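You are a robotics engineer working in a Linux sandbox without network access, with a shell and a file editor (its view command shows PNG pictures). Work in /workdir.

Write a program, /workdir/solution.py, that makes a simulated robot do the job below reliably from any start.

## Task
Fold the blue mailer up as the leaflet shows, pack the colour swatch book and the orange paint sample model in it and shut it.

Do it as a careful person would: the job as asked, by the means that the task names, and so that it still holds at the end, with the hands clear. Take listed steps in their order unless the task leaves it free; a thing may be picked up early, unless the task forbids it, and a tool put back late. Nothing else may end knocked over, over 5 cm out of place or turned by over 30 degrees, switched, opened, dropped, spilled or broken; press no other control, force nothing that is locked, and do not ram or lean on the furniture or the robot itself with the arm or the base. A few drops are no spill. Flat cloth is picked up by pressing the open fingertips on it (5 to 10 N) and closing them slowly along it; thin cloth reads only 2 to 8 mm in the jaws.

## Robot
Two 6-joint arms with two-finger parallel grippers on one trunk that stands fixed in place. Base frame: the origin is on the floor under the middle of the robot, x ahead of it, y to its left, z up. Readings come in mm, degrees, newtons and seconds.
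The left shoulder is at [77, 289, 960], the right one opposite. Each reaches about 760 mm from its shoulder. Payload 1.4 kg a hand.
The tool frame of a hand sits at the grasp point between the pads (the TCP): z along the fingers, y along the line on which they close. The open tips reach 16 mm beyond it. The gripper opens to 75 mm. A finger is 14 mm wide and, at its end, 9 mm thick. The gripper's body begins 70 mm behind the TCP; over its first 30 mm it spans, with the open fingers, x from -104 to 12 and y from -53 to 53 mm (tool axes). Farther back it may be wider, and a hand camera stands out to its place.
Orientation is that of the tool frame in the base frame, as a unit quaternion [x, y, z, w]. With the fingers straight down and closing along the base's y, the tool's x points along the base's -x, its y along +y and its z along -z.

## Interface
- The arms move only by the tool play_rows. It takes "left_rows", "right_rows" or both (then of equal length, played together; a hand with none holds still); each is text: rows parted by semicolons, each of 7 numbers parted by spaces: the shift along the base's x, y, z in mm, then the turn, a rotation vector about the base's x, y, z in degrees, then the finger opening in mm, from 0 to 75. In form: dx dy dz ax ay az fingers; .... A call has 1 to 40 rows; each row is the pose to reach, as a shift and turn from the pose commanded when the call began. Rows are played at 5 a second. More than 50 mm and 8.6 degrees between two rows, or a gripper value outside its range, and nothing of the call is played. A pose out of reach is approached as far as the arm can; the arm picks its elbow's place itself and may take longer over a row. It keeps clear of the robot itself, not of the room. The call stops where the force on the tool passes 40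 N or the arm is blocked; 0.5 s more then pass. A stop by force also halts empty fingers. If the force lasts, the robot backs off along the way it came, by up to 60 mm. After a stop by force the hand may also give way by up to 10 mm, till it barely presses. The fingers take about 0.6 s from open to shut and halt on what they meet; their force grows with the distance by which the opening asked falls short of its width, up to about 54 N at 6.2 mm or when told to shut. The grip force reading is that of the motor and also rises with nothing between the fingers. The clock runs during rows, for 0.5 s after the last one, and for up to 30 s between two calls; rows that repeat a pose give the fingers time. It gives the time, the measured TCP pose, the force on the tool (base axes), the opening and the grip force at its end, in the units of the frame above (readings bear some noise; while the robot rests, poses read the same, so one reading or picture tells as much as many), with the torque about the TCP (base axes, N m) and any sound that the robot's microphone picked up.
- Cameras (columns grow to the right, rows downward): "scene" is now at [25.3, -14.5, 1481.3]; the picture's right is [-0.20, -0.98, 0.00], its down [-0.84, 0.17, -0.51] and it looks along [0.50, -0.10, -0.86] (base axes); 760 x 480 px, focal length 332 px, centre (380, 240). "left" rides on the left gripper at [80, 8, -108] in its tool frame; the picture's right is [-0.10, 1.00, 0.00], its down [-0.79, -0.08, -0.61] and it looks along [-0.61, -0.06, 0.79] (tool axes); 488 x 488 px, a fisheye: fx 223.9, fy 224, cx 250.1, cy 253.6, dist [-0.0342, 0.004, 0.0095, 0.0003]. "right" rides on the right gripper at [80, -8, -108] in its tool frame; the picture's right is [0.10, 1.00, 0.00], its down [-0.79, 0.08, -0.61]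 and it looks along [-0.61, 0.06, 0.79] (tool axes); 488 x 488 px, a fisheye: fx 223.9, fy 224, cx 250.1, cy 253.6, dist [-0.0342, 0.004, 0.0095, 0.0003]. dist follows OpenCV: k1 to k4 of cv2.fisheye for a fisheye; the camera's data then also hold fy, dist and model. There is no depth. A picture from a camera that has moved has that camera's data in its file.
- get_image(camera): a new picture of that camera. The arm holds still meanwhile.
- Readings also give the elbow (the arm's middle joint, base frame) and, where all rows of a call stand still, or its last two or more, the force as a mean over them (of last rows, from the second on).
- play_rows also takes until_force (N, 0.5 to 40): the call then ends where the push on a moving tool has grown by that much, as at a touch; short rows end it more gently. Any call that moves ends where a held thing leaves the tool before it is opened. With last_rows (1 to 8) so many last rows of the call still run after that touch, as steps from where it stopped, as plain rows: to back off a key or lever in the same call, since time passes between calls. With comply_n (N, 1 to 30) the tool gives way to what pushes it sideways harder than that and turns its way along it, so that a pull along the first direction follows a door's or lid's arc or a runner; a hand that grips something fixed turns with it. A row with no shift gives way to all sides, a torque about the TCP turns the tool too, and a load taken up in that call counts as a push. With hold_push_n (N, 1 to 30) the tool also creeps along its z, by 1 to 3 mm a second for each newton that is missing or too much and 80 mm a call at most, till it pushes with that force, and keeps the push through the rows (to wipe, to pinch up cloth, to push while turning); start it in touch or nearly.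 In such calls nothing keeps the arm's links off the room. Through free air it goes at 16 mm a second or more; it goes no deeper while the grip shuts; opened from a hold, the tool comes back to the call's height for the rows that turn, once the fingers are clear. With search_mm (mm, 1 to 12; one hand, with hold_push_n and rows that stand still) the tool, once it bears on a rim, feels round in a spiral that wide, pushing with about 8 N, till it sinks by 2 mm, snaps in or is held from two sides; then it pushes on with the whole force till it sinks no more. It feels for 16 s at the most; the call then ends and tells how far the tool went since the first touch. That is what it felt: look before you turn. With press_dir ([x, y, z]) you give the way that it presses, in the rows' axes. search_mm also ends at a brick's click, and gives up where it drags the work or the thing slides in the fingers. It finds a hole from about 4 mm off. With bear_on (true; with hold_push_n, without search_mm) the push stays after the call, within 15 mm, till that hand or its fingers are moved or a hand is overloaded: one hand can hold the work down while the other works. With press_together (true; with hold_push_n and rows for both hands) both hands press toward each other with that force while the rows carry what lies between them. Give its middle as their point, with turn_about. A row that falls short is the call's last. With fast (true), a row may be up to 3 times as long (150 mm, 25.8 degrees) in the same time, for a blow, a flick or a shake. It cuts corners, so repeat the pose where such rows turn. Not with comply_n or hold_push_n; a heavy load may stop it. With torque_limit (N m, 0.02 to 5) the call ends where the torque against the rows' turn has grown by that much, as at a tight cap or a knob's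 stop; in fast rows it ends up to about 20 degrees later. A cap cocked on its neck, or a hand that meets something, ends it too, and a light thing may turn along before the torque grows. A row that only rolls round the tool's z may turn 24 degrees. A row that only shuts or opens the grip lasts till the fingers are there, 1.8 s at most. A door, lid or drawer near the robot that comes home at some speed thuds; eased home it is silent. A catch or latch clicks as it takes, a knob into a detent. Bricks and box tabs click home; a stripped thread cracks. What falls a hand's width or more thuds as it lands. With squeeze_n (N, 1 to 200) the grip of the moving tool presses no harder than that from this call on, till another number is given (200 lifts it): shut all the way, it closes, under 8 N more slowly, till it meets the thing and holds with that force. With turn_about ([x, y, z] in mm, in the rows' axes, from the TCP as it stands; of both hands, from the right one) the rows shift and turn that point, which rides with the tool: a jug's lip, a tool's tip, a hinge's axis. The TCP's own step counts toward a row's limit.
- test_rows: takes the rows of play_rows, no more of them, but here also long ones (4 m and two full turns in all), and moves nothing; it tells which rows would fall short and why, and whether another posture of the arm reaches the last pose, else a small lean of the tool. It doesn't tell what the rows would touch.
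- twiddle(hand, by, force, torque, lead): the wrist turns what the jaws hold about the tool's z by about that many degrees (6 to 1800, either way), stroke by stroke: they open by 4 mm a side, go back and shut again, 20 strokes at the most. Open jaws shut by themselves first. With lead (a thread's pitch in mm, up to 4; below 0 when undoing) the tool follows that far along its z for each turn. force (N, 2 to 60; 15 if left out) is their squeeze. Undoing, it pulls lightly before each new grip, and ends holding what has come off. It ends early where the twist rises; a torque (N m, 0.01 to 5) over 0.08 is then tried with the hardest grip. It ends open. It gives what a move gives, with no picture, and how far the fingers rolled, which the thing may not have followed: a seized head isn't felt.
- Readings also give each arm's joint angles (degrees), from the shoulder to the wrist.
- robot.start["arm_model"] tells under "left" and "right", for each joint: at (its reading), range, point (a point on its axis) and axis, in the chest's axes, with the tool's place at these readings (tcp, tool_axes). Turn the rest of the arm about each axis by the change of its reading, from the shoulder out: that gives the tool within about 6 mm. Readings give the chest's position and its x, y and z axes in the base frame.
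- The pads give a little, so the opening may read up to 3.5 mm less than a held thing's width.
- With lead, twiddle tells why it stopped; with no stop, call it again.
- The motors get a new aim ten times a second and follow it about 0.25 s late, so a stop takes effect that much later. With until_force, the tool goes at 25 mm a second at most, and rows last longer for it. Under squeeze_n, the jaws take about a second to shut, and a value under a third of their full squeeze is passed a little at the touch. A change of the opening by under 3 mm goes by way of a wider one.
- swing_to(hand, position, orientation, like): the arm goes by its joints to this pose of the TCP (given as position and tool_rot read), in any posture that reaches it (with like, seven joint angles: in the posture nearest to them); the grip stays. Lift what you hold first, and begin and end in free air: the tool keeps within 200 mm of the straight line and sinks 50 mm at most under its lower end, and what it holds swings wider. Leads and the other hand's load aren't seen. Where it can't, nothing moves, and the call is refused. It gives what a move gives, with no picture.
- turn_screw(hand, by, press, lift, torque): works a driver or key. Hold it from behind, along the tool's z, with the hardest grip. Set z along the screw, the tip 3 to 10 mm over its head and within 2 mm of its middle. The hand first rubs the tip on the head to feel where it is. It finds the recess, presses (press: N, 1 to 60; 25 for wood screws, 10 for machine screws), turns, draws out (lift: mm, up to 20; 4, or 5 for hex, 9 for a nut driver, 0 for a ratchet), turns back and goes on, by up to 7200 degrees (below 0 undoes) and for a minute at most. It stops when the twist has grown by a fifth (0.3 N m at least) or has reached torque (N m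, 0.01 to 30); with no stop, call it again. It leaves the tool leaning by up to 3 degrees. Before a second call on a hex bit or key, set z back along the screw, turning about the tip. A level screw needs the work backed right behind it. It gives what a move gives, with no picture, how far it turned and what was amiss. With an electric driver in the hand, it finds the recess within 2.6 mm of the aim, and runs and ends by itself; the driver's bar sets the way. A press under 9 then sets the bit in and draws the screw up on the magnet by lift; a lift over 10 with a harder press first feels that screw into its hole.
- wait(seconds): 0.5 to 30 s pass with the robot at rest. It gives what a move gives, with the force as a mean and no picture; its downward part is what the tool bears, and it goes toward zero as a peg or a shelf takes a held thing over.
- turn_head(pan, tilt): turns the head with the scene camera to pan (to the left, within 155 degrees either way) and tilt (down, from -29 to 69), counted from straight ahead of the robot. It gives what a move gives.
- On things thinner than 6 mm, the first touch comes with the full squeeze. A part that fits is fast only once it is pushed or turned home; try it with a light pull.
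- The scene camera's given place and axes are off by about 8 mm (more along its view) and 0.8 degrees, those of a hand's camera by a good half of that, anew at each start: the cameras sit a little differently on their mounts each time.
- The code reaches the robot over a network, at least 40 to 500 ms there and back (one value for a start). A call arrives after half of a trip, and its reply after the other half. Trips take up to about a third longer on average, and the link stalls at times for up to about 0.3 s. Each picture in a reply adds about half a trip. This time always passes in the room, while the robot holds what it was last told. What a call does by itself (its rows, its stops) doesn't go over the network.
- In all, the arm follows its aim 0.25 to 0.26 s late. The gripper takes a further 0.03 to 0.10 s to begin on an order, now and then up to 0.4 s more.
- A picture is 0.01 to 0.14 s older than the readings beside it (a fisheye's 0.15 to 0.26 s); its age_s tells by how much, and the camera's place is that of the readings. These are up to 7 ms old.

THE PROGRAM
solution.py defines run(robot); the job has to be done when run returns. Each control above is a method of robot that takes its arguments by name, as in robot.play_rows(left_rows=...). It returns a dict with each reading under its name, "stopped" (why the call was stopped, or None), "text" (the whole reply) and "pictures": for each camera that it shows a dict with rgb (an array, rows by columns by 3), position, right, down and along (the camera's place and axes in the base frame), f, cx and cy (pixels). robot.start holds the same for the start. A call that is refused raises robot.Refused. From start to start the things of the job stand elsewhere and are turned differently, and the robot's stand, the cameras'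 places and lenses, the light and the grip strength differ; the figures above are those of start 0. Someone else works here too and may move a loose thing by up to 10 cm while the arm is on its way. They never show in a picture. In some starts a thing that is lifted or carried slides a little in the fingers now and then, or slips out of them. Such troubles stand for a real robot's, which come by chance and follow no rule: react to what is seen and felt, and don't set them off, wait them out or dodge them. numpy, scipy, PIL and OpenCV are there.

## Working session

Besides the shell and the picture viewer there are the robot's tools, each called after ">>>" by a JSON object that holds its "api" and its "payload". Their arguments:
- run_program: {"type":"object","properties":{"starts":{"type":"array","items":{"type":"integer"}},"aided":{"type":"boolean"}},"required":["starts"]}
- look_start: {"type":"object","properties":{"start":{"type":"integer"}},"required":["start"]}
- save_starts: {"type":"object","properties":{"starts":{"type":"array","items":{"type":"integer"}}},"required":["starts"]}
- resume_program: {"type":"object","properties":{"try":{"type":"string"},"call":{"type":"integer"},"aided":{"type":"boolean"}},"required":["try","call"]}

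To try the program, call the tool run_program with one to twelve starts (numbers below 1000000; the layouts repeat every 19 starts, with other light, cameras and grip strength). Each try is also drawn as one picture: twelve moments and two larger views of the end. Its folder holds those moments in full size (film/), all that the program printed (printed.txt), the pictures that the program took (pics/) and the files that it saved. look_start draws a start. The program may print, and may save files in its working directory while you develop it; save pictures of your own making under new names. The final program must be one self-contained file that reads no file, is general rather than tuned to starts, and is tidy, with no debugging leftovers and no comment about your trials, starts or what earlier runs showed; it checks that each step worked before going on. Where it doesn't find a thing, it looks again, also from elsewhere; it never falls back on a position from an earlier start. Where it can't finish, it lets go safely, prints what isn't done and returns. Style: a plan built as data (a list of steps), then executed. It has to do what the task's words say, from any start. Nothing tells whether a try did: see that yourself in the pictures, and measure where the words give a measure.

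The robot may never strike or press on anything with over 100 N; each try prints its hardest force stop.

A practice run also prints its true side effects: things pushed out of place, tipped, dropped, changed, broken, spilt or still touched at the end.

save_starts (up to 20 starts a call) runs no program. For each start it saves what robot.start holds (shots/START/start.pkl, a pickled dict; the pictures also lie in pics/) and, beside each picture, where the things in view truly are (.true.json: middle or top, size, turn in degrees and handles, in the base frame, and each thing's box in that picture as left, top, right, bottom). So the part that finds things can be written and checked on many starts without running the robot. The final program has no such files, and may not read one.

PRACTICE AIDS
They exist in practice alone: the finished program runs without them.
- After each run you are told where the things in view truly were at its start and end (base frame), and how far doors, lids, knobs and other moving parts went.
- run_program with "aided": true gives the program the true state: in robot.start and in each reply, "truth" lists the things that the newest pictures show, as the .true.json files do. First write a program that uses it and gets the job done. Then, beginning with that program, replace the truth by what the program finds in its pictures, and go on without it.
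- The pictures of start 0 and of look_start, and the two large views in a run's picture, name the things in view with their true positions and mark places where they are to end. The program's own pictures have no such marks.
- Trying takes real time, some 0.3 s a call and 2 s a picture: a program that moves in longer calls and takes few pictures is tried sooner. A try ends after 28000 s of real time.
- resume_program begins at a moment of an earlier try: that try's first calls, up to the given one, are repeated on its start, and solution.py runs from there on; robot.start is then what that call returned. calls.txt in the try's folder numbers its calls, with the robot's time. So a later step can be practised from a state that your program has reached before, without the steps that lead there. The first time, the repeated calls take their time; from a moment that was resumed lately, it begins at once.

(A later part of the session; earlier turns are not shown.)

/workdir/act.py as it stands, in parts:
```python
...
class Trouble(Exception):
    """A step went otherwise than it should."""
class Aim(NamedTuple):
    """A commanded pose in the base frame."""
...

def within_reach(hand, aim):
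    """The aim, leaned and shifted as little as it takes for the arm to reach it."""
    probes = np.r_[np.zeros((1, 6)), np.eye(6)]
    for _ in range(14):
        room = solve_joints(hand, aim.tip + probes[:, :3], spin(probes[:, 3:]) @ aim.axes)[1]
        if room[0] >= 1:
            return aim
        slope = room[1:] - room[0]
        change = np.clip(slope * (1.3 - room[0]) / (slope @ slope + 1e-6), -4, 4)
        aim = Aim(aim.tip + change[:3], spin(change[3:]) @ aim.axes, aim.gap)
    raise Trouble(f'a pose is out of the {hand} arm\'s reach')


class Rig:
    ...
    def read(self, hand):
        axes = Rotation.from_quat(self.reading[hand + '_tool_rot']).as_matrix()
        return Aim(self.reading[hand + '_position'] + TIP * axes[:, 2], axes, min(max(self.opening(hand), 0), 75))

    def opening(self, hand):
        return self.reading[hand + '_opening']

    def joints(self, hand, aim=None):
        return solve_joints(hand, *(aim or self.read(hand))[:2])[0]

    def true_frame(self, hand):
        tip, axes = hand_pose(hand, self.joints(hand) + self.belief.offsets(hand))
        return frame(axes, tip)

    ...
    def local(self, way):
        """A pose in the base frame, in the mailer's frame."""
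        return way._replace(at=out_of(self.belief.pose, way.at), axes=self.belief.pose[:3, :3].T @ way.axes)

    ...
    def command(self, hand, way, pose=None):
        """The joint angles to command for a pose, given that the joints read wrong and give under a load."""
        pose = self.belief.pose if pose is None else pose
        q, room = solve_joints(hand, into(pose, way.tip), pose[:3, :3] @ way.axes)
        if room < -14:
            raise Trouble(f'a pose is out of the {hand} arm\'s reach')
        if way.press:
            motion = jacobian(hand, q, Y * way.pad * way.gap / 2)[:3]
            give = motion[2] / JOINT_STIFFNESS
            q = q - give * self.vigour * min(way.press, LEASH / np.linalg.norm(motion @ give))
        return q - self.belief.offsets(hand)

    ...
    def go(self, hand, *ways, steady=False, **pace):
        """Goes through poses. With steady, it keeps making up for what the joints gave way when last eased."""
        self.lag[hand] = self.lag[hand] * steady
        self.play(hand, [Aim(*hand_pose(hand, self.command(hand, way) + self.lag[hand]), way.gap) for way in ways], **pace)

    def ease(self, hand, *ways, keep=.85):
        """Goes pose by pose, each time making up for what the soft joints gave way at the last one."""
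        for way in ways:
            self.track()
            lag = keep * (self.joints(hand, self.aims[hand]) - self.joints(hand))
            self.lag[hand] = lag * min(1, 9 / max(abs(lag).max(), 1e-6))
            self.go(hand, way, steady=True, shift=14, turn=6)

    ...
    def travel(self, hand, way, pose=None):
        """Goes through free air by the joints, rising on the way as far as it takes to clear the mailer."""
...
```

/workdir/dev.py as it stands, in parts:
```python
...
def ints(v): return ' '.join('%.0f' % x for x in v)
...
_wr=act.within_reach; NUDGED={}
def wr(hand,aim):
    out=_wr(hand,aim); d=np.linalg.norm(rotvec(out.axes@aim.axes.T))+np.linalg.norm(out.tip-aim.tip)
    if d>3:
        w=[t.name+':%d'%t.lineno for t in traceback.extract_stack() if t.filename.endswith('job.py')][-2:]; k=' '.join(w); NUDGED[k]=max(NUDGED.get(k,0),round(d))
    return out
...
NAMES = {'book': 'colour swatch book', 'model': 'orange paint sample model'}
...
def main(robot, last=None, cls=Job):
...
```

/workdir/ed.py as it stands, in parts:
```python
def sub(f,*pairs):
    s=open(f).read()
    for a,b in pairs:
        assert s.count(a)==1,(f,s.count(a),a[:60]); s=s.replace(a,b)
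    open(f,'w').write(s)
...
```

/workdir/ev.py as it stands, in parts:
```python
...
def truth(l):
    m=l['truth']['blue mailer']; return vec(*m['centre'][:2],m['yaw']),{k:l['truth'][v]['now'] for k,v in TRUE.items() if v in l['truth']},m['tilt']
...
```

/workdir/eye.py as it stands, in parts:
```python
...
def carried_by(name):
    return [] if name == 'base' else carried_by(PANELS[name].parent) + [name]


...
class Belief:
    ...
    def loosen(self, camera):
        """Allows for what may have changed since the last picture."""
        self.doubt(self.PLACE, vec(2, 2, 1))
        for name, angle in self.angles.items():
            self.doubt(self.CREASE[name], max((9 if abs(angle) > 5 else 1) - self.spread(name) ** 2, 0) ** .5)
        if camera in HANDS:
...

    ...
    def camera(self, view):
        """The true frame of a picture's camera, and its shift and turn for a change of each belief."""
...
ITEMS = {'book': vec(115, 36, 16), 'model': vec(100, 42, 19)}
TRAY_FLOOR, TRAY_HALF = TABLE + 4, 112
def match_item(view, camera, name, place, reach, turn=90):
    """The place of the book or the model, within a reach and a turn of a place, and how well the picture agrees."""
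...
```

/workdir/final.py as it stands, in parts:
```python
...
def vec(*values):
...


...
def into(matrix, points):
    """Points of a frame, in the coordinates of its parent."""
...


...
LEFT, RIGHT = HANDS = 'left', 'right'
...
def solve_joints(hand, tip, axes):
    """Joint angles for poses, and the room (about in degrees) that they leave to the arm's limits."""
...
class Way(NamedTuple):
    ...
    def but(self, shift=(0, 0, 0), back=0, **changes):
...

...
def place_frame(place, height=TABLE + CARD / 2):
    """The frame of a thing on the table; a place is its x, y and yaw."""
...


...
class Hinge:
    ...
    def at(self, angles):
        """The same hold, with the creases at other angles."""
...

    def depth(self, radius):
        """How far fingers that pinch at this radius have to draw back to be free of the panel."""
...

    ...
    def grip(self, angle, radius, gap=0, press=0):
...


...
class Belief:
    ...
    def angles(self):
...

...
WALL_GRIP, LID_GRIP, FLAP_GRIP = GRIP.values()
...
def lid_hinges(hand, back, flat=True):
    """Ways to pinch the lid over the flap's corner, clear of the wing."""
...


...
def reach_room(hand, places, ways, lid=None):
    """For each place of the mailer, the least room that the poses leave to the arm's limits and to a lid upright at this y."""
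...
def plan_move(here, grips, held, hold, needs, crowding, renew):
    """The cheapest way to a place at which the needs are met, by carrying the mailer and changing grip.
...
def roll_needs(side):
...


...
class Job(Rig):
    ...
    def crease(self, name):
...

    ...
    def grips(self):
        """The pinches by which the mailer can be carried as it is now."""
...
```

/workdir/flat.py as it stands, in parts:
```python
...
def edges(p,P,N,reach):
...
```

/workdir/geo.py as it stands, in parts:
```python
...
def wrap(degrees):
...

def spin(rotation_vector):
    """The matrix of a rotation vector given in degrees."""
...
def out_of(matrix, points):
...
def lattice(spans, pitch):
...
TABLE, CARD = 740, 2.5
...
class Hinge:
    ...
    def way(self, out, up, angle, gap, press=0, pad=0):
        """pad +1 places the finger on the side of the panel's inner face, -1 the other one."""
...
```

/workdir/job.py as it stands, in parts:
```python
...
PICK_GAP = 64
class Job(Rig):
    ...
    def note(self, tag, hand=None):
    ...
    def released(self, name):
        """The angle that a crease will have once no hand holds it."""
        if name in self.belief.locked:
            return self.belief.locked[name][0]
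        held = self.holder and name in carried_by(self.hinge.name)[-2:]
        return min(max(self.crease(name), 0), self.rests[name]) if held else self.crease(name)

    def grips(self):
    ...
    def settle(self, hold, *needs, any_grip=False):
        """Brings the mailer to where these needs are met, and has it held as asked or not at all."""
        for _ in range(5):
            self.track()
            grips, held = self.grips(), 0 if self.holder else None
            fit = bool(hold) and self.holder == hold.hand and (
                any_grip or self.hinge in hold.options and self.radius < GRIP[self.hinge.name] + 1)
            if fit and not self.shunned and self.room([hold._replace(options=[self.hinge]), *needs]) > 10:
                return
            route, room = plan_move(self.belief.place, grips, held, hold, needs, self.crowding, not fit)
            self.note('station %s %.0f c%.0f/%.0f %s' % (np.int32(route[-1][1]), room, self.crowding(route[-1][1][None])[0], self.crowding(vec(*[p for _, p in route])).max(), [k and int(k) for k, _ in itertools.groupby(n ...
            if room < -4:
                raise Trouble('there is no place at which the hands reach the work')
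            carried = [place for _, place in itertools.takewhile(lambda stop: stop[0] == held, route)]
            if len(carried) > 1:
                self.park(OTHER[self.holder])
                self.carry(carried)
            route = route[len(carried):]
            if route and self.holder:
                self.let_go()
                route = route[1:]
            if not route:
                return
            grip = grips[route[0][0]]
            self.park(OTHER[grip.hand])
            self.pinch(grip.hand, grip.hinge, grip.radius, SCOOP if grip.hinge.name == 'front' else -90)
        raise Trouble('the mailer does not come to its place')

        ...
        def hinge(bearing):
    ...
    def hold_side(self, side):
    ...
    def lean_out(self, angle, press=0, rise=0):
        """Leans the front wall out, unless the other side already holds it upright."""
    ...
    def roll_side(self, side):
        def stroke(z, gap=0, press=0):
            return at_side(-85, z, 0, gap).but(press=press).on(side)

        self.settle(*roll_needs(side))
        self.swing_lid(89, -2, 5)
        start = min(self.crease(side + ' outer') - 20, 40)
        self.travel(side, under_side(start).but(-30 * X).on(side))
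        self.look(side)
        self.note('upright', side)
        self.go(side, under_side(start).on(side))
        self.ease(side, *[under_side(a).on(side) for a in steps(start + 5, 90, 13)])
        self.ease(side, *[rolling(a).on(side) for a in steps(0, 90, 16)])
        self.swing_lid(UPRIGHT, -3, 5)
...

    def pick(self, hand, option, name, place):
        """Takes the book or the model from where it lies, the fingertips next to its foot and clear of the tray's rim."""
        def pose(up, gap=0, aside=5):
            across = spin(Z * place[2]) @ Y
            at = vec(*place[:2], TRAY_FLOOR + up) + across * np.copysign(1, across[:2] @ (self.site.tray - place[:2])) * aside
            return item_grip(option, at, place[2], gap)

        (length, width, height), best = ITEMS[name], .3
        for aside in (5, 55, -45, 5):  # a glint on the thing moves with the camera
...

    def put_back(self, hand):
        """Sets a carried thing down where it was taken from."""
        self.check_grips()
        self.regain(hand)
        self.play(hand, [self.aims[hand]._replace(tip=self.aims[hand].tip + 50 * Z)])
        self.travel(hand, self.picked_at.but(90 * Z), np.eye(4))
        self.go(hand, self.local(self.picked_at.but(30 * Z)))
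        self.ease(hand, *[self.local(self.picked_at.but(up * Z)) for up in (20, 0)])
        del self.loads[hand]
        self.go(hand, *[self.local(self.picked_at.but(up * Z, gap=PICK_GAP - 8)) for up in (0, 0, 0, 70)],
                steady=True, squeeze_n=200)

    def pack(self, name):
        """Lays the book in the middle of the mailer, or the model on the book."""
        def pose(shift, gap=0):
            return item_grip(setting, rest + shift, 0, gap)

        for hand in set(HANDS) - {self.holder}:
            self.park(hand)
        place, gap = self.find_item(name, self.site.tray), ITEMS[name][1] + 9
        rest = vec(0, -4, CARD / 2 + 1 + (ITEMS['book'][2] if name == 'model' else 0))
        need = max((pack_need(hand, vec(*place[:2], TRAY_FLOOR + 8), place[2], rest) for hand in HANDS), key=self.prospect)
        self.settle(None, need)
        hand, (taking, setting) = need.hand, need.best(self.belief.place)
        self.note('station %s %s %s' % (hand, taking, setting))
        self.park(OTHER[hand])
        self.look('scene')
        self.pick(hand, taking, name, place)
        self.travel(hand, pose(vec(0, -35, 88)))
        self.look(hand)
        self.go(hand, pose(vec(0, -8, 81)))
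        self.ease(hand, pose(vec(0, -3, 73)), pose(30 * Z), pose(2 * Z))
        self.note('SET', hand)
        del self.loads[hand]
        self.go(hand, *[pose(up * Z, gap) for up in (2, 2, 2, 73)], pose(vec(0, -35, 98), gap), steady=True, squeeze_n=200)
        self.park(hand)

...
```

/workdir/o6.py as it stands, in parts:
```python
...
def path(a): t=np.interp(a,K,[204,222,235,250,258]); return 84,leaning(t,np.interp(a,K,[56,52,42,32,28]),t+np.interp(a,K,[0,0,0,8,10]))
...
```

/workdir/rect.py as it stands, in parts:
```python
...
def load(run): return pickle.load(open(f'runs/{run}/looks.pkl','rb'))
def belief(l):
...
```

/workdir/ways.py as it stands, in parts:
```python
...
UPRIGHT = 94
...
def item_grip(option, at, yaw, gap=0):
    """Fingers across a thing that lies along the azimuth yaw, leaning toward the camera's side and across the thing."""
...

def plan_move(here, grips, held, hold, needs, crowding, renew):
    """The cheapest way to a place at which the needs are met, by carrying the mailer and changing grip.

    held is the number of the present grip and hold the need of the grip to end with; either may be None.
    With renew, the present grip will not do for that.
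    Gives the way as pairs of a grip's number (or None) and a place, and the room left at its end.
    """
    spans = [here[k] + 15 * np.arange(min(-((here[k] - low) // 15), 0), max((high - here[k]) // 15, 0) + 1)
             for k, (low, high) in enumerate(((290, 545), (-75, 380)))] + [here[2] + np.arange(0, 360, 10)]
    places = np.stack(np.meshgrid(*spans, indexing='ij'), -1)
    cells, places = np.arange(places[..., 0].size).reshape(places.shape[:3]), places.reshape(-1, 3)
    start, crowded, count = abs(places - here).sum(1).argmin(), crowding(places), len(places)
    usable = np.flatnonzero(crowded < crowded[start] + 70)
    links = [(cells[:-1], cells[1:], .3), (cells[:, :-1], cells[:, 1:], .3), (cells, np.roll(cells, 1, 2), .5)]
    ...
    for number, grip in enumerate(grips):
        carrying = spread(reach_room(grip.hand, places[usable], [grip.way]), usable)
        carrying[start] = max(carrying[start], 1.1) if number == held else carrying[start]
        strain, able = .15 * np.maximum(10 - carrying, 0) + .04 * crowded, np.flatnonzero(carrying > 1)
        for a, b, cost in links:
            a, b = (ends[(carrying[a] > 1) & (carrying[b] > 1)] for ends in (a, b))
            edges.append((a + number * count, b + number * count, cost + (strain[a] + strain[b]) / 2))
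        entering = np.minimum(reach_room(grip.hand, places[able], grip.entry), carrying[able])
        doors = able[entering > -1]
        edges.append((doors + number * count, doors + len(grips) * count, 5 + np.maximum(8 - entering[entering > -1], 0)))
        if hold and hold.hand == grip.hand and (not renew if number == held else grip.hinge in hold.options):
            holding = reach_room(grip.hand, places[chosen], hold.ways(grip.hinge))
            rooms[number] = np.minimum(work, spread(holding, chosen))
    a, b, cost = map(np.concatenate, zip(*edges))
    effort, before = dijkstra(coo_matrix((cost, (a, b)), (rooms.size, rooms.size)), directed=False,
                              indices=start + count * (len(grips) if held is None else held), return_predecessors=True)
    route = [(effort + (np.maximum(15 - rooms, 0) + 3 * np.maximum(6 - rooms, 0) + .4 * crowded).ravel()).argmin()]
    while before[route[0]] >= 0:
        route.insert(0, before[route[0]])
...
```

```bash
cd /workdir; export OMP_NUM_THREADS=1 OPENBLAS_NUM_THREADS=1; cat dry.py; cat > t220.py <<'E'
from dev import *
place=vec(412,149,-79)[None]
for back in (75,88):
  for h in lid_hinges(RIGHT,back):
    e=h.grip(0,LID_GRIP,62).but(back=h.depth(LID_GRIP)+26)
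    print(back,h.slant,ints([reach_room(RIGHT,place,[w])[0] for w in (h.grip(0,LID_GRIP),e,e.but(-20*Y),e.but(-40*Y),e.but(20*Y),e.but(40*Y))]), solve_joints(RIGHT,into(place_frame(place[0]),e.but(-40*Y).tip),place_frame(place[0])[:3,:3]@e.axes)[0])
E
python3 t220.py; grep -h -B3 "^TROUBLE.*let_go" runs/04[1-9]*/log.txt runs/050*/log.txt | cut -c1-140; grep -l "^TROUBLE.*\(let_go\|'pick:[0-9]*', 'travel\)" runs/04[1-9]*/log.txt runs/050*/log.txt
```

```text
"""offline kinematic dry run: python3 dry.py START..."""
import sys,os,pickle,json,traceback
from geo import *
import driver as solution
class Fake:
    dry=True
    class Refused(Exception): pass
    def __init__(s,st):
        S=pickle.load(open(f'shots/{st%19}/start.pkl','rb')); T={}
        for c in ['scene','left','right']:
            for t in json.load(open(f'shots/{st%19}/pics/000_{c}.true.json'))['things']: T[t['name']]=t
        s.start=dict(S,truth=list(T.values())); s.r=dict(S); s.n=0; s.bad={}
    def set(s,h,p,R,g):
        q,m=solve_joints(h,p+16*R[:,2],R); w=[t.name+':%d'%t.lineno for t in traceback.extract_stack() if t.filename.endswith(('job.py','ways.py','solution.py','fm.py'))][-1]
        if m<.5 and m<s.bad.get(w,[9])[0]: s.bad[w]=(round(float(m)),h,np.round(q))
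        s.r[h+'_position']=list(p); s.r[h+'_tool_rot']=Rotation.from_matrix(R).as_quat(); s.r[h+'_opening']=max(g,2)
    def play_rows(s,**k):
        s.n+=1
        for h in HANDS:
            if h+'_rows' in k:
                h0=h
                p,R=np.array(s.r[h+'_position']),Rotation.from_quat(s.r[h+'_tool_rot']).as_matrix(); rows=[np.array(r.split(),float) for r in k[h+'_rows'].split(';')]; last=np.zeros(7)
                for v in rows:
                    assert np.linalg.norm(v[:3]-last[:3])<=50 and np.linalg.norm(rotvec(spin(v[3:6])@spin(last[3:6]).T))<=8.6,(v,last); last=v
                    s.set(h,p+v[:3],spin(v[3:6])@R,v[6])
        if k.get('squeeze_n',200)<16: s.r[h0+'_opening']=69
        s.bad.setdefault('_',None); s.bad['_']={30:h0,200:None}.get(k.get('squeeze_n'),s.bad['_'])
        if s.bad['_']: s.r[s.bad['_']+'_opening']=39
        s.r['t']+=len(rows)*.2+.8; return dict(s.r)
    def wait(s,seconds): s.r['t']+=seconds; return dict(s.r)
    def __getattr__(s,n): return lambda **k:dict(s.r)
for st in sys.argv[1:]:
    os.environ['ST']=st; f=Fake(int(st))
    try: solution.run(f)
    except Exception as e: print('FAILED',repr(e),[f'{t.name}:{t.lineno}' for t in traceback.extract_tb(e.__traceback__)[2:]])
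    for k,v in [x for x in f.bad.items() if x[0]!='_'][:8]: print('  ',k,*v)
    print(st,'dry',f.n,'calls',round(f.r['t']),'s')
75 32 -211 -279 -244 -210 -315 -352 [ 32.6  65.4  13.8 101.4  55.  -64.3]
75 42 -165 -208 -174 -141 -244 -281 [ 29.8  67.7  13.8  95.8  45.9 -64.3]
75 64 -55 -102 -69 -37 -136 -172 [ 19.2  72.5  13.8  91.6  25.1 -71. ]
75 75 5 -46 -13 10 -79 -114 [ 17.   61.6  45.7  64.9  14.6 -66.4]
88 32 -77 -112 -83 -56 -141 -172 [ 36.5  59.7  13.8  93.1  60.6 -60.4]
88 42 -37 -55 -26 2 -84 -114 [ 33.1  52.5  34.2  76.3  51.  -61.1]
88 64 20 13 22 25 1 -31 [ 20.5  39.7  72.1  51.3  27.2 -69. ]
88 75 20 14 14 14 14 5 [ 17.8  40.2  83.7  33.9  16.2 -65. ]
159 -- back wall err[5 -3 y2] | B=53 lid=1
162 == back wall err[-4 -8 y1] | 
166 pinch r[51 141 122] F[1 0 1] op2 err[-3 -8 y2] | 
TROUBLE ['set_back:424', 'settle:191', 'let_go:362']
--
168 BEFORE err[-8 -18 y2] z2 t1 | F=74 B=74 lid=4 lfe=-9 rfe=-13
174 AFTER err[-6 -7 y1] | F=74 B=52 lid=1 lfe=-9 rfe=-13 at 397 367 -125 site 186 602 301 1
178 pinch r[53 139 121] F[3 -0 1] op2 err[-6 -8 y2] | 
TROUBLE ['set_back:424', 'settle:191', 'let_go:362']
--
332 stroke l[-87 -21 15] F[1 3 16] op10 err[-8 -2 y1] | B=88 lt=88 li=92
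335 -- left inner wall err[-8 -1 y1] | 
336 == left inner wall err[-6 1 y1] | 
TROUBLE ['fold_ear:445', 'settle:191', 'let_go:367']
--
75 -- front wall err[-15 -2 y-1] | F=81 lfe=-12 rfe=-12
76 == front wall err[-9 -0 y-0] | 
85 pinch l[-56 -55 28] F[1 -0 1] op2 err[-4 9 y-0] | lfe=-3
TROUBLE ['fold_back:409', 'let_go:367', 'bend:339']
runs/041_start111/log.txt
runs/042_start110/log.txt
runs/043_start115/log.txt
```

```bash
cd /workdir; export OMP_NUM_THREADS=1 OPENBLAS_NUM_THREADS=1; cat > t220.py <<'E'
from dev import *
M=pickle.load(open('runs/050_start220/marks2.pkl','rb')); m=M[271]
l=[l for l in pickle.load(open('runs/050_start220/looks.pkl','rb')) if l['n']<=282 and 'post' in l][-1]
j=Job.__new__(Job); j.__dict__.update(m); j.holder=None; j.belief.mean=l['post']
print(j.belief.place,{k:round(v) for k,v in j.belief.angles.items()})
hold,*needs=roll_needs(LEFT); grips=j.grips()
route,room=plan_move(j.belief.place,grips,None,hold,needs,j.crowding,True)
print(room,[(n,ints(p)) for n,p in route][:6])
g=grips[route[1][0]]; h=g.hinge; print(g.hand,h.name,h.slant,g.angle,h.angles)
place=j.belief.place[None]
e=h.at(j.belief.angles).grip(j.crease(h.name),g.radius,62).but(back=h.depth(g.radius)+26)
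print(ints([reach_room(g.hand,place,[w])[0] for w in (g.way,*g.entry,e,e.but(-20*Y),e.but(-40*Y),e.but(20*Y),e.but(40*Y))]))
E
python3 t220.py
```

```text
[405.8 148.5 -79.8] {'front': 85, 'back': 75, 'lid': 3, 'flap': -2, 'left front ear': 84, 'left back ear': 90, 'left outer': 46, 'left top': -18, 'left inner': 9, 'left wing': -1, 'right front ear': -5, 'right back ear': -1, 'right outer': 2, 'right top': 0, 'right inner': 0, 'right wing': 0}
10.678202835710398 [(None, '406 149 -80'), (np.int64(13), '406 149 -80')]
right lid 75 3.498930921735824 {'back': np.float64(75.00227894646237)}
17 17 3 3 13 13 -30 -63
```

```bash
cd /workdir; export OMP_NUM_THREADS=1 OPENBLAS_NUM_THREADS=1; mkdir -p old/050; cp geo.py eye.py act.py ways.py job.py plan.py dev.py old/050/; cat ed.py; cat > /tmp/e.py <<'E'
import sys; sys.path.insert(0,'/workdir')
from ed import *
sub('act.py',
('''def within_reach(hand, aim):
    """The aim, leaned and shifted as little as it takes for the arm to reach it."""
    probes = np.r_[np.zeros((1, 6)), np.eye(6)]
    for _ in range(14):
        room = solve_joints(hand, aim.tip + probes[:, :3], spin(probes[:, 3:]) @ aim.axes)[1]
        if room[0] >= 1:
            return aim
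        slope = room[1:] - room[0]
        change = np.clip(slope * (1.3 - room[0]) / (slope @ slope + 1e-6), -4, 4)
        aim = Aim(aim.tip + change[:3], spin(change[3:]) @ aim.axes, aim.gap)
''','''def within_reach(hand, aim, leeway=99):
    """The aim, leaned and shifted as little as it takes for the arm to reach it, by so many degrees and mm at most."""
    probes, moved = np.r_[np.zeros((1, 6)), np.eye(6)], np.zeros(6)
    for _ in range(14):
        room = solve_joints(hand, aim.tip + probes[:, :3], spin(probes[:, 3:]) @ aim.axes)[1]
        if room[0] >= 1 and np.linalg.norm(moved) < leeway:
            return aim
        slope = room[1:] - room[0]
        change = np.clip(slope * max(1.3 - room[0], 0) / (slope @ slope + 1e-6), -4, 4)
        aim, moved = Aim(aim.tip + change[:3], spin(change[3:]) @ aim.axes, aim.gap), moved + change
'''),
('''        q, room = solve_joints(hand, into(pose, way.tip), pose[:3, :3] @ way.axes)
        if room < -14:
            raise Trouble(f'a pose is out of the {hand} arm\\'s reach')
''','''        aim = Aim(into(pose, way.tip), pose[:3, :3] @ way.axes, way.gap)
        q, room = solve_joints(hand, aim.tip, aim.axes)
        if room < -12:
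            q = self.joints(hand, within_reach(hand, aim, 18))
'''))
sub('ways.py',
('def plan_move(here, grips, held, hold, needs, crowding, renew):','def plan_move(here, grips, held, hold, needs, crowding, renew, care):'),
('''    With renew, the present grip will not do for that.
''','''    With renew, the present grip will not do for that. The more care, the more room is wanted for a change of grip.
'''),
('''        doors = able[entering > -1]
        edges.append((doors + number * count, doors + len(grips) * count, 5 + np.maximum(8 - entering[entering > -1], 0)))
''','''        doors, tolls = able[entering > -1], 5 + care * np.maximum(6 + 4 * care - entering[entering > -1], 0)
        edges.append((doors + number * count, doors + len(grips) * count, tolls))
'''))
sub('job.py',
('self.crowding, not fit)','self.crowding, not fit, 1 + len(self.shunned))'),
('''        held = self.holder and name in carried_by(self.hinge.name)[-2:]
        return min(max(self.crease(name), 0), self.rests[name]) if held else self.crease(name)
''','''        if self.holder and name in carried_by(self.hinge.name)[-2:]:
            return min(max({**self.hinge.angles, self.hinge.name: self.angle}[name], 0), self.rests[name])
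        return self.crease(name)
'''),
('''        self.settle(*roll_needs(side))
''','''        if self.released('front') < 82:  # a wall that leans out lifts its ear into the way of this fold
            self.hold_side(side)
            self.lean_out(UPRIGHT)
        self.settle(*roll_needs(side))
'''))
s=open('job.py').read()
a,b=s.index('    def pick(self'),s.index('    def put_back(')
s=s[:a]+'''    def at_item(self, option, place, up, gap=0, aside=5):
        """Fingers across the book or the model, set toward the middle of the tray so as to clear its rim."""
        across = spin(Z * place[2]) @ Y
        inward = across * np.copysign(1, across[:2] @ (self.site.tray - place[:2]))
        return item_grip(option, vec(*place[:2], TRAY_FLOOR + up) + aside * inward, place[2], gap)

    def sight(self, hand, option, name, place):
        """Finds the book or the model again from close above. Gives its place and the last picture."""
        best = .3
        for aside in (5, 55, -45, 5):  # a glint on the thing moves with the camera
            over = self.at_item(option, place, 75, PICK_GAP, aside)
            if best > .55 or reach_room(hand, np.zeros((1, 3)), [over.but(-TABLE * Z)])[0] < -4:
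                continue
            self.travel(hand, over, np.eye(4))
            self.belief.loosen(hand)
            view = self.view(hand)
            near, far = (match_item(view, self.belief.camera(view)[0], name, place, *span) for span in ((20, 0), (130, 90)))
            found, score = near if near[1] > far[1] - .15 else (far[0], min(far[1], .54))
            move = vec(*(found - place)[:2], wrap(2 * (found - place)[2]) / 2)
            self.note('item %.2f %.2f %s' % (near[1], far[1], np.round(move)))
            if score > best:
                place, best = place + move, score
        if best == .3:
            raise Trouble(f'the {hand} camera does not find the {name}')
        return place, view

    def drag(self, hand, option, name, place, shift):
        """Draws the book or the model along by shut fingers on its top."""
        top = self.at_item(option, place, ITEMS[name][2], aside=0)
        self.travel(hand, top.but(55 * Z), np.eye(4))
        self.ease(hand, *[self.local(top.but(up * Z)) for up in (20, 8, 3)])
        self.go(hand, *[self.local(top.but(share * shift, press=6)) for share in (0, 0, 1, 1, 1)],
                self.local(top.but(shift + 55 * Z)), steady=True, shift=9)
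        self.note('dragged %s %s' % (name, np.round(shift)), hand)

    def free_book(self, hand, option, book):
        """Draws the book and the model apart if a finger has no room between them. Gives the place of the book."""
        for last in (False, False, True):
            book, view = self.sight(hand, option, 'book', book)
            model, score = match_item(view, self.belief.camera(view)[0], 'model', book, 100)
            beside = out_of(place_frame(model), vec(*book[:2], 0))[:2]
            gap = (abs(beside) - ITEMS['model'][:2] / 2).max() - ITEMS['book'][1] / 2
            self.note('gap %.0f %.2f' % (gap, score))
            if last or score < .45 or gap > 27:
                return book
            away = spin(Z * model[2]) @ Y * np.copysign(40 - gap, beside[1])
            if np.linalg.norm(model[:2] - self.site.tray) < np.linalg.norm(book[:2] - self.site.tray):
                self.drag(hand, option, 'model', vec(*model[:2], book[2]), -away)
            else:
                self.drag(hand, option, 'book', book, away)

    def pick(self, hand, option, name, place):
        """Takes the book or the model from where it lies. Gives how high over its foot the fingertips hold it."""
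        def pose(up, gap=0):
            return self.local(self.at_item(option, place, up, gap))

        place = self.free_book(hand, option, place) if name == 'book' else self.sight(hand, option, name, place)[0]
        length, width, height = ITEMS[name]
        self.travel(hand, pose(75, PICK_GAP))
        self.go(hand, *[pose(up, PICK_GAP) for up in (70, 37)])
        self.ease(hand, *[pose(up, PICK_GAP) for up in (29, 22, 8)])
        self.go(hand, *[pose(0, PICK_GAP).but(press=2)] * 2, steady=True, shift=8)
        self.note('down', hand)
        for high, press in ((1, abs(option[2]) / 3), (8, 0), (11, 0)):  # a grip that reads too wide has the tray's rim in it
            if high > 1:
                self.go(hand, *[pose(up, width + 14) for up in (1, 1, high)], steady=True, squeeze_n=200)
                self.ease(hand, *[pose(high, width + 14)] * 2)
            self.go(hand, *[pose(high).but(press=press)] * 6, steady=True, squeeze_n=30)
            self.note('gripped %.1f' % self.opening(hand), hand)
            if self.opening(hand) < width + 1:
                break
        if not width - 8 < self.opening(hand) < width + 5:
            raise Trouble(f'the {name} is not in the {hand} hand')
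        thing = lattice([(-length / 2, length / 2), (-width / 2, width / 2), (-1 - high, height)], 15)
        self.loads[hand] = thing @ spin(Z * place[2]).T @ self.true_frame(hand)[:3, :3]
        self.picked_at = self.at_item(option, place, high + 1)
        self.go(hand, *[pose(up) for up in (45, 95)], shift=20)
        self.note('picked', hand)
        return high

'''+s[b:]
s=s.replace('''        self.pick(hand, taking, name, place)
''','''        rest = rest + (self.pick(hand, taking, name, place) - 1) * Z
''')
open('job.py','w').write(s)
sub('dev.py',('def wr(hand,aim):\n    out=_wr(hand,aim);','def wr(hand,aim,*a):\n    out=_wr(hand,aim,*a);'))
E
python3 /tmp/e.py; grep -n "def carried_by" -A4 geo.py; grep -n "def place_frame" -A3 geo.py;  grep -n "def but" -A6 geo.py; cat driver.py; timeout 400 python3 dry.py 5 11
```

```text
def sub(f,*pairs):
    s=open(f).read()
    for a,b in pairs:
        assert s.count(a)==1,(f,s.count(a),a[:60]); s=s.replace(a,b)
    open(f,'w').write(s)
def cut(f,a,b,new):
    s=open(f).read(); i=s.index(a); j=s.index(b,i) if b else len(s); open(f,'w').write(s[:i]+new+s[j:])
236:def place_frame(place, height=TABLE + CARD / 2):
237-    """The frame of a thing on the table; a place is its x, y and yaw."""
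238-    return frame(spin(Z * place[2]), vec(*place[:2], height))
239-
216:    def but(self, shift=(0, 0, 0), back=0, **changes):
217-        return self._replace(at=self.at + shift - back * self.axes[:, 2], **changes)
218-
219-    @property
220-    def tip(self):
221-        return self.at - self.axes[:, 1] * self.pad * self.gap / 2
222-
import sys; sys.path.insert(0,'/workdir')
from dev import *
def run(robot): main(robot,os.environ.get('LAST'))
5 dry 396 calls 948 s
11 dry 424 calls 1064 s
```

```bash
cd /workdir; tail -1 runs/050_start176/log.txt; cat > solution.py <<'E'
import sys; sys.path.insert(0,'/workdir')
from dev import *
def run(robot): main(robot,'paint sample')
E
```

```text
marks survey:1 front wall:17 back wall:58 back wall upright:92 lback ear:102 lfront ear:125 louter wall:155 linner wall:174 rback ear:214 rfront ear:246 router wall:269 rinner wall:288 swatch book:329 end:503
```

>>> {"api": "resume_program", "payload": {"try": "050_start176", "call": 329, "aided": true}}

```text
start 176: the program ran to its end; ended at 694 s after 69 calls; force stops 0; side effects: none; picture: runs/051_start176/film.png
truly, at the start (base frame, mm): blue mailer middle [428.0, 197.0, 741.0], turned -106.0 degrees; colour swatch book middle [508.0, -290.0, 752.0], turned -148.0 degrees; blue mailer inside top [432.0, 196.0, 743.0], turned -106.0 degrees; orange paint sample model middle [466.0, -227.0, 753.0], turned -143.0 degrees; blue mailer left front ear middle [380.0, 322.0, 741.0], turned to -0.0 degrees (shut 90.0, open 0.0); blue mailer left inner wall middle [480.0, 375.0, 741.0], turned to -0.0 degrees (shut 90.0, open 0.0); blue mailer left wall top middle [470.0, 344.0, 741.0], turned to -0.0 degrees (shut 90.0, open 0.0); white sample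 tray middle [488.0, -260.0, 745.0], turned -146.0 degrees; blue mailer left outer wall middle [461.0, 311.0, 741.0], turned to -0.0 degrees (shut 90.0, open 0.0); blue mailer front wall middle [350.0, 219.0, 741.0], turned to 0.0 degrees (shut 90.0, open 0.0); blue mailer left back ear middle [535.0, 278.0, 741.0], turned to 0.0 degrees (shut 90.0, open 0.0); blue mailer right front ear middle [321.0, 116.0, 741.0], turned to -0.0 degrees (shut 90.0, open 0.0)
truly, at the end (base frame, mm): blue mailer middle [329.0, 5.0, 741.0], turned -96.0 degrees; colour swatch book middle [326.0, 6.0, 751.0], turned -96.0 degrees; blue mailer inside top [333.0, 4.0, 743.0], turned -96.0 degrees; orange paint sample model middle [326.0, 4.0, 768.0], turned -97.0 degrees; blue mailer right lid wing middle [369.0, -100.0, 853.0], turned to 0.7 degrees (shut 90.0, open 0.0); white sample tray middle [480.0, -248.0, 745.0], turned -145.0 degrees; blue mailer left wall top middle [338.0, 90.0, 803.0], turned to 81.7 degrees (shut 90.0, open 0.0); blue mailer right wall top middle [319.0, -80.0, 803.0], turned to 87.1 degrees (shut 90.0, open 0.0); blue mailer left front ear middle [308.0, 93.0, 771.0], turned to 89.4 degrees (shut 90.0, open 0.0); blue mailer left outer wall middle [339.0, 93.0, 772.0], turned to 89.6 degrees (shut 90.0, open 0.0); blue mailer left inner wall middle [338.0, 86.0, 774.0], turned to 97.6 degrees (shut 90.0, open 0.0); blue mailer right outer wall middle [319.0, -83.0, 772.0], turned to 89.5 degrees (shut 90.0, open 0.0); blue mailer right front ear middle [289.0, -76.0, 771.0], turned to 89.4 degrees (shut 90.0, open 0.0); blue mailer right inner wall middle [319.0, -76.0, 773.0], turned to 92.2 degrees (shut 90.0, open 0.0); blue mailer right back ear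 middle [348.0, -83.0, 771.0], turned to 89.4 degrees (shut 90.0, open 0.0); blue mailer left back ear middle [367.0, 86.0, 771.0], turned to 89.4 degrees (shut 90.0, open 0.0)
truly, parts that move: blue mailer left front ear turns from 90 (shut) to 0 (open) degrees: -0 at the start, -24.4 to 146 on the way, 89.4 at the end; blue mailer left inner wall turns from 90 (shut) to 0 (open) degrees: -0 at the start, -0 to 107.6 on the way, 97.6 at the end; blue mailer left wall top turns from 90 (shut) to 0 (open) degrees: -0 at the start, -0.1 to 93.2 on the way, 81.7 at the end; blue mailer left outer wall turns from 90 (shut) to 0 (open) degrees: -0 at the start, -0 to 90.4 on the way, 89.6 at the end; blue mailer front wall turns from 90 (shut) to 0 (open) degrees: 0 at the start, 0 to 147 on the way, 87.7 at the end; blue mailer left back ear turns from 90 (shut) to 0 (open) degrees: 0 at the start, -1.1 to 148 on the way, 89.4 at the end; blue mailer right front ear turns from 90 (shut) to 0 (open) degrees: -0 at the start, -24.4 to 148.2 on the way, 89.4 at the end; blue mailer back wall turns from 90 (shut) to 0 (open) degrees: -0 at the start, -0.2 to 139.8 on the way, 89.9 at the end
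resumed /workdir/runs/050_start176/marks2.pkl swatch book 329 off 13.7
```

```bash
cd /workdir; ./lg 051 176 | tail -22
```

```text
343 gap 11 0.70 err[0 2 y0] | 
348 dragged model [-16. 24. 0.] r[203 170 69] F[1 -2 -2] op0 err[0 2 y0] | 
350 item 0.84 0.82 [ 0. -3. -2.] err[0 2 y0] | 
350 gap 32 0.64 err[0 2 y0] | 
356 down r[266 210 3] F[0 -1 4] op64 err[0 2 y0] | 
357 gripped 35.0 r[268 213 3] F[0 2 0] op35 err[0 2 y0] | 
358 picked r[267 211 91] F[1 -2 -1] op35 err[0 2 y0] | 
364 SET r[0 -4 6] F[0 0 1] op35 err[-1 3 y0] | F=88 B=90 lfe=89 lbe=90 lo=90 lt=80 li=99 rfe=89 rbe=89 ro=90 rt=87 ri=92 col[-2 -5 13 y0 t6] ora[206 177 12 y-55 t0]
365 SOUND heard: click
366 -- swatch book err[-2 -1 y2] | 
369 == swatch book err[-1 2 y1] | col[-1 -3 10 y0 t0] ora[214 174 12 y-57 t0]
375 item 0.72 0.73 [ 2. -2. 4.] err[-1 2 y1] | 
381 down r[219 180 2] F[0 0 3] op64 err[-1 2 y1] | 
382 gripped 39.9 r[218 181 3] F[0 1 0] op40 err[-1 2 y1] | 
383 picked r[219 180 92] F[0 0 -1] op40 err[-1 2 y1] | 
389 SET r[-1 -4 23] F[0 0 1] op40 err[-1 2 y0] | F=88 B=90 lfe=89 lbe=90 lo=90 lt=82 li=98 rfe=89 rbe=89 ro=90 rt=87 ri=92 col[-1 -3 10 y0 t0] ora[1 -4 29 y-1 t6]
391 -- paint sample err[-1 2 y0] | 
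394 == paint sample err[-1 2 y1] | col[-1 -3 10 y0 t0] ora[1 -3 27 y-1 t0]
397 END err[-1 2 y1] | F=88 B=90 lfe=89 lbe=90 lo=90 lt=82 li=98 rfe=89 rbe=89 ro=90 rt=87 ri=92 col[-1 -3 10 y0 t0] ora[1 -3 27 y-1 t0]
t 690.4 {}
marks swatch book:330 paint sample:370 end:395
05:31
```

```bash
cd /workdir; cat > solution.py <<'E'
import sys; sys.path.insert(0,'/workdir')
from dev import *
class X1(Job):
    def pick(s,hand,option,name,place):
        if name not in s.__dict__.setdefault('did',[]):
            s.did.append(name)
            place = s.free_book(hand, option, place) if name=='book' else s.sight(hand,option,name,place)[0]
            t=s.truth['white sample tray']; i=s.truth[NAMES[name]]
            across=spin(Z*t['yaw'])@Y; d=(vec(*i['centre'])-t['centre'])@across
            shift=across*np.sign(d)*(82-ITEMS[name][1]/2-abs(d)+9)
            s.drag(hand,option,name,place,shift); place=place+shift*(1,1,0)
            t=s.truth['white sample tray']; i=s.truth[NAMES[name]]
            print('from middle',d,'->',(vec(*i['centre'])-t['centre'])@across)
        return super().pick(hand,option,name,place)
def run(robot): main(robot,'paint sample',X1)
E
```

```text
(no output)
```

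>>> {"api": "resume_program", "payload": {"try": "050_start176", "call": 329, "aided": true}}

```text
start 176: the program ran to its end; ended at 930 s after 205 calls; force stops 1, the hardest at 40 N; side effects: sample tray was pushed out of place; picture: runs/052_start176/film.png
truly, at the start (base frame, mm): blue mailer middle [428.0, 197.0, 741.0], turned -106.0 degrees; colour swatch book middle [508.0, -290.0, 752.0], turned -148.0 degrees; blue mailer inside top [432.0, 196.0, 743.0], turned -106.0 degrees; orange paint sample model middle [466.0, -227.0, 753.0], turned -143.0 degrees; blue mailer left front ear middle [380.0, 322.0, 741.0], turned to -0.0 degrees (shut 90.0, open 0.0); blue mailer left inner wall middle [480.0, 375.0, 741.0], turned to -0.0 degrees (shut 90.0, open 0.0); blue mailer left wall top middle [470.0, 344.0, 741.0], turned to -0.0 degrees (shut 90.0, open 0.0); white sample tray middle [488.0, -260.0, 745.0], turned -146.0 degrees; blue mailer left outer wall middle [461.0, 311.0, 741.0], turned to -0.0 degrees (shut 90.0, open 0.0); blue mailer front wall middle [350.0, 219.0, 741.0], turned to 0.0 degrees (shut 90.0, open 0.0); blue mailer left back ear middle [535.0, 278.0, 741.0], turned to 0.0 degrees (shut 90.0, open 0.0); blue mailer right front ear middle [321.0, 116.0, 741.0], turned to -0.0 degrees (shut 90.0, open 0.0)
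truly, at the end (base frame, mm): blue mailer middle [475.0, 131.0, 741.0], turned -80.0 degrees; colour swatch book middle [469.0, 128.0, 751.0], turned -81.0 degrees; orange paint sample model middle [332.0, 61.0, 763.0], turned -79.0 degrees; blue mailer left wall top middle [461.0, 215.0, 803.0], turned to 80.5 degrees (shut 90.0, open 0.0); blue mailer left lid wing middle [511.0, 238.0, 852.0], turned to 0.2 degrees (shut 90.0, open 0.0); blue mailer left outer wall middle [460.0, 218.0, 772.0], turned to 89.6 degrees (shut 90.0, open 0.0); blue mailer front wall middle [425.0, 122.0, 772.0], turned to 89.9 degrees (shut 90.0, open 0.0); blue mailer tuck flap middle [529.0, 140.0, 929.0], turned to -0.1 degrees (shut 90.0, open 0.0); blue mailer lid middle [528.0, 140.0, 852.0], turned to -0.3 degrees (shut 90.0, open 0.0); white sample tray middle [392.0, 56.0, 785.0], turned -80.0 degrees; blue mailer back wall middle [526.0, 140.0, 772.0], turned to 89.2 degrees (shut 90.0, open 0.0); blue mailer right wall top middle [490.0, 47.0, 803.0], turned to 88.8 degrees (shut 90.0, open 0.0); blue mailer right inner wall middle [489.0, 51.0, 773.0], turned to 90.5 degrees (shut 90.0, open 0.0)
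truly, parts that move: blue mailer left front ear turns from 90 (shut) to 0 (open) degrees: -0 at the start, -0 to 89.4 on the way, 89.4 at the end; blue mailer left inner wall turns from 90 (shut) to 0 (open) degrees: -0 at the start, -0 to 99.4 on the way, 98.7 at the end; blue mailer left wall top turns from 90 (shut) to 0 (open) degrees: -0 at the start, -0 to 80.5 on the way, 80.5 at the end; blue mailer left outer wall turns from 90 (shut) to 0 (open) degrees: -0 at the start, -0 to 89.6 on the way, 89.6 at the end; blue mailer front wall turns from 90 (shut) to 0 (open) degrees: 0 at the start, 0 to 89.9 on the way, 89.9 at the end; blue mailer left back ear turns from 90 (shut) to 0 (open) degrees: 0 at the start, 0 to 0 on the way, 0 at the end; blue mailer right front ear turns from 90 (shut) to 0 (open) degrees: -0 at the start, -0 to 89.4 on the way, 89.4 at the end; blue mailer right wall top turns from 90 (shut) to 0 (open) degrees: 87.1 at the start, 87 to 88.9 on the way, 88.8 at the end
resumed /workdir/runs/051_start176/marks2.pkl swatch book 330 off 1.1
```

```bash
cd /workdir; ./lg 052 176 | grep -v "^3.. item" | cut -c1-200 | tail -32
```

```text
405 BEFORE err[-54 57 y20] | F=88 B=90 lfe=89 lbe=90 lo=90 lt=80 li=99 rfe=89 rbe=89 ro=90 rt=87 ri=92
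417 AFTER | F=88 B=90 lfe=89 lbe=90 lo=90 lt=80 li=99 rfe=89 rbe=89 ro=90 rt=87 ri=92 at 392 49 -78 site 246 714 500 -261
435 item 0.74 0.73 [ 0. -3. -4.] err[0 2 y0] | 
441 down r[269 19 4] F[-1 0 2] op64 err[0 2 y0] | 
442 gripped 42.7 r[269 17 4] F[0 -1 1] op43 err[0 2 y0] | 
443 picked r[268 17 89] F[0 -3 -4] op43 err[0 2 y0] | 
TROUBLE ['pack:643', 'look:67', 'look:45']
paint sample: the mailer is not where it should be
446 BEFORE err[-14 52 y-1] | F=88 B=90 lfe=89 lbe=90 lo=90 lt=80 li=99 rfe=89 rbe=89 ro=90 rt=87 ri=92
458 AFTER err[1 2 y0] | F=88 B=90 lfe=89 lbe=90 lo=90 lt=80 li=99 rfe=89 rbe=89 ro=90 rt=87 ri=92 at 439 74 -79 site 246 714 500 -261
476 pinch l[-35 51 151] F[-1 -1 0] op2 err[0 3 y0] | 
484 item 0.73 0.74 [ 0. 0. -2.] err[-1 2 y0] | 
490 down r[262 185 3] F[1 -2 3] op64 err[-1 2 y0] | 
491 gripped 42.9 r[263 185 3] F[0 -1 0] op43 err[-1 2 y0] | 
492 picked r[264 181 89] F[0 1 -2] op43 err[-1 2 y0] | 
495 look scene 0.63 [0]
495 FALLBACK
499 SET r[-8 5 56] F[1 -3 12] op43 err[-70 104 y18] | F=89 B=89 lfe=89 lbe=90 lo=90 lt=80 li=99 rfe=89 rbe=89 ro=90 rt=89 ri=90 col[2 -1 10 y-1 t0] ora[33 -113 63 y-17 t1
500 SOUND heard: click
500 STOP stopped in row 2 (right hand): the force on the tool passed its limit at 40
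TROUBLE ['pack:648', 'go:177', 'play:154']
paint sample: stopped in row 2 (right hand): the force on the tool passed its limit at 40 N (the readings are from after the stop); the commanded pose is now the measured
500 BEFORE err[-82 138 y18] | F=90 B=89 lfe=89 lbe=90 lo=90 lt=80 li=99 rfe=89 rbe=89 ro=90 rt=89 ri=90
paint sample: the mailer is not to be found
518 BEFORE err[-82 139 y19] | F=90 B=89 lfe=89 lbe=90 lo=90 lt=80 li=99 rfe=89 rbe=89 ro=90 rt=89 ri=90
paint sample: the mailer is not to be found
531 == paint sample err[-82 139 y19] | col[2 -6 10 y-1 t0] ora[44 -153 22 y1 t29]
GAVE UP paint sample
534 END err[-82 139 y19] | F=90 B=89 lfe=89 lbe=90 lo=90 lt=80 li=99 rfe=89 rbe=89 ro=90 rt=89 ri=90 col[2 -6 10 y-1 t0] ora[44 -153 22 y1 t29]
t 927.4 {'recover:132 back_off:125': 5, 'recover:132 back_off:128': 11}
marks swatch book:331 paint sample:382 end:532
05:45
```

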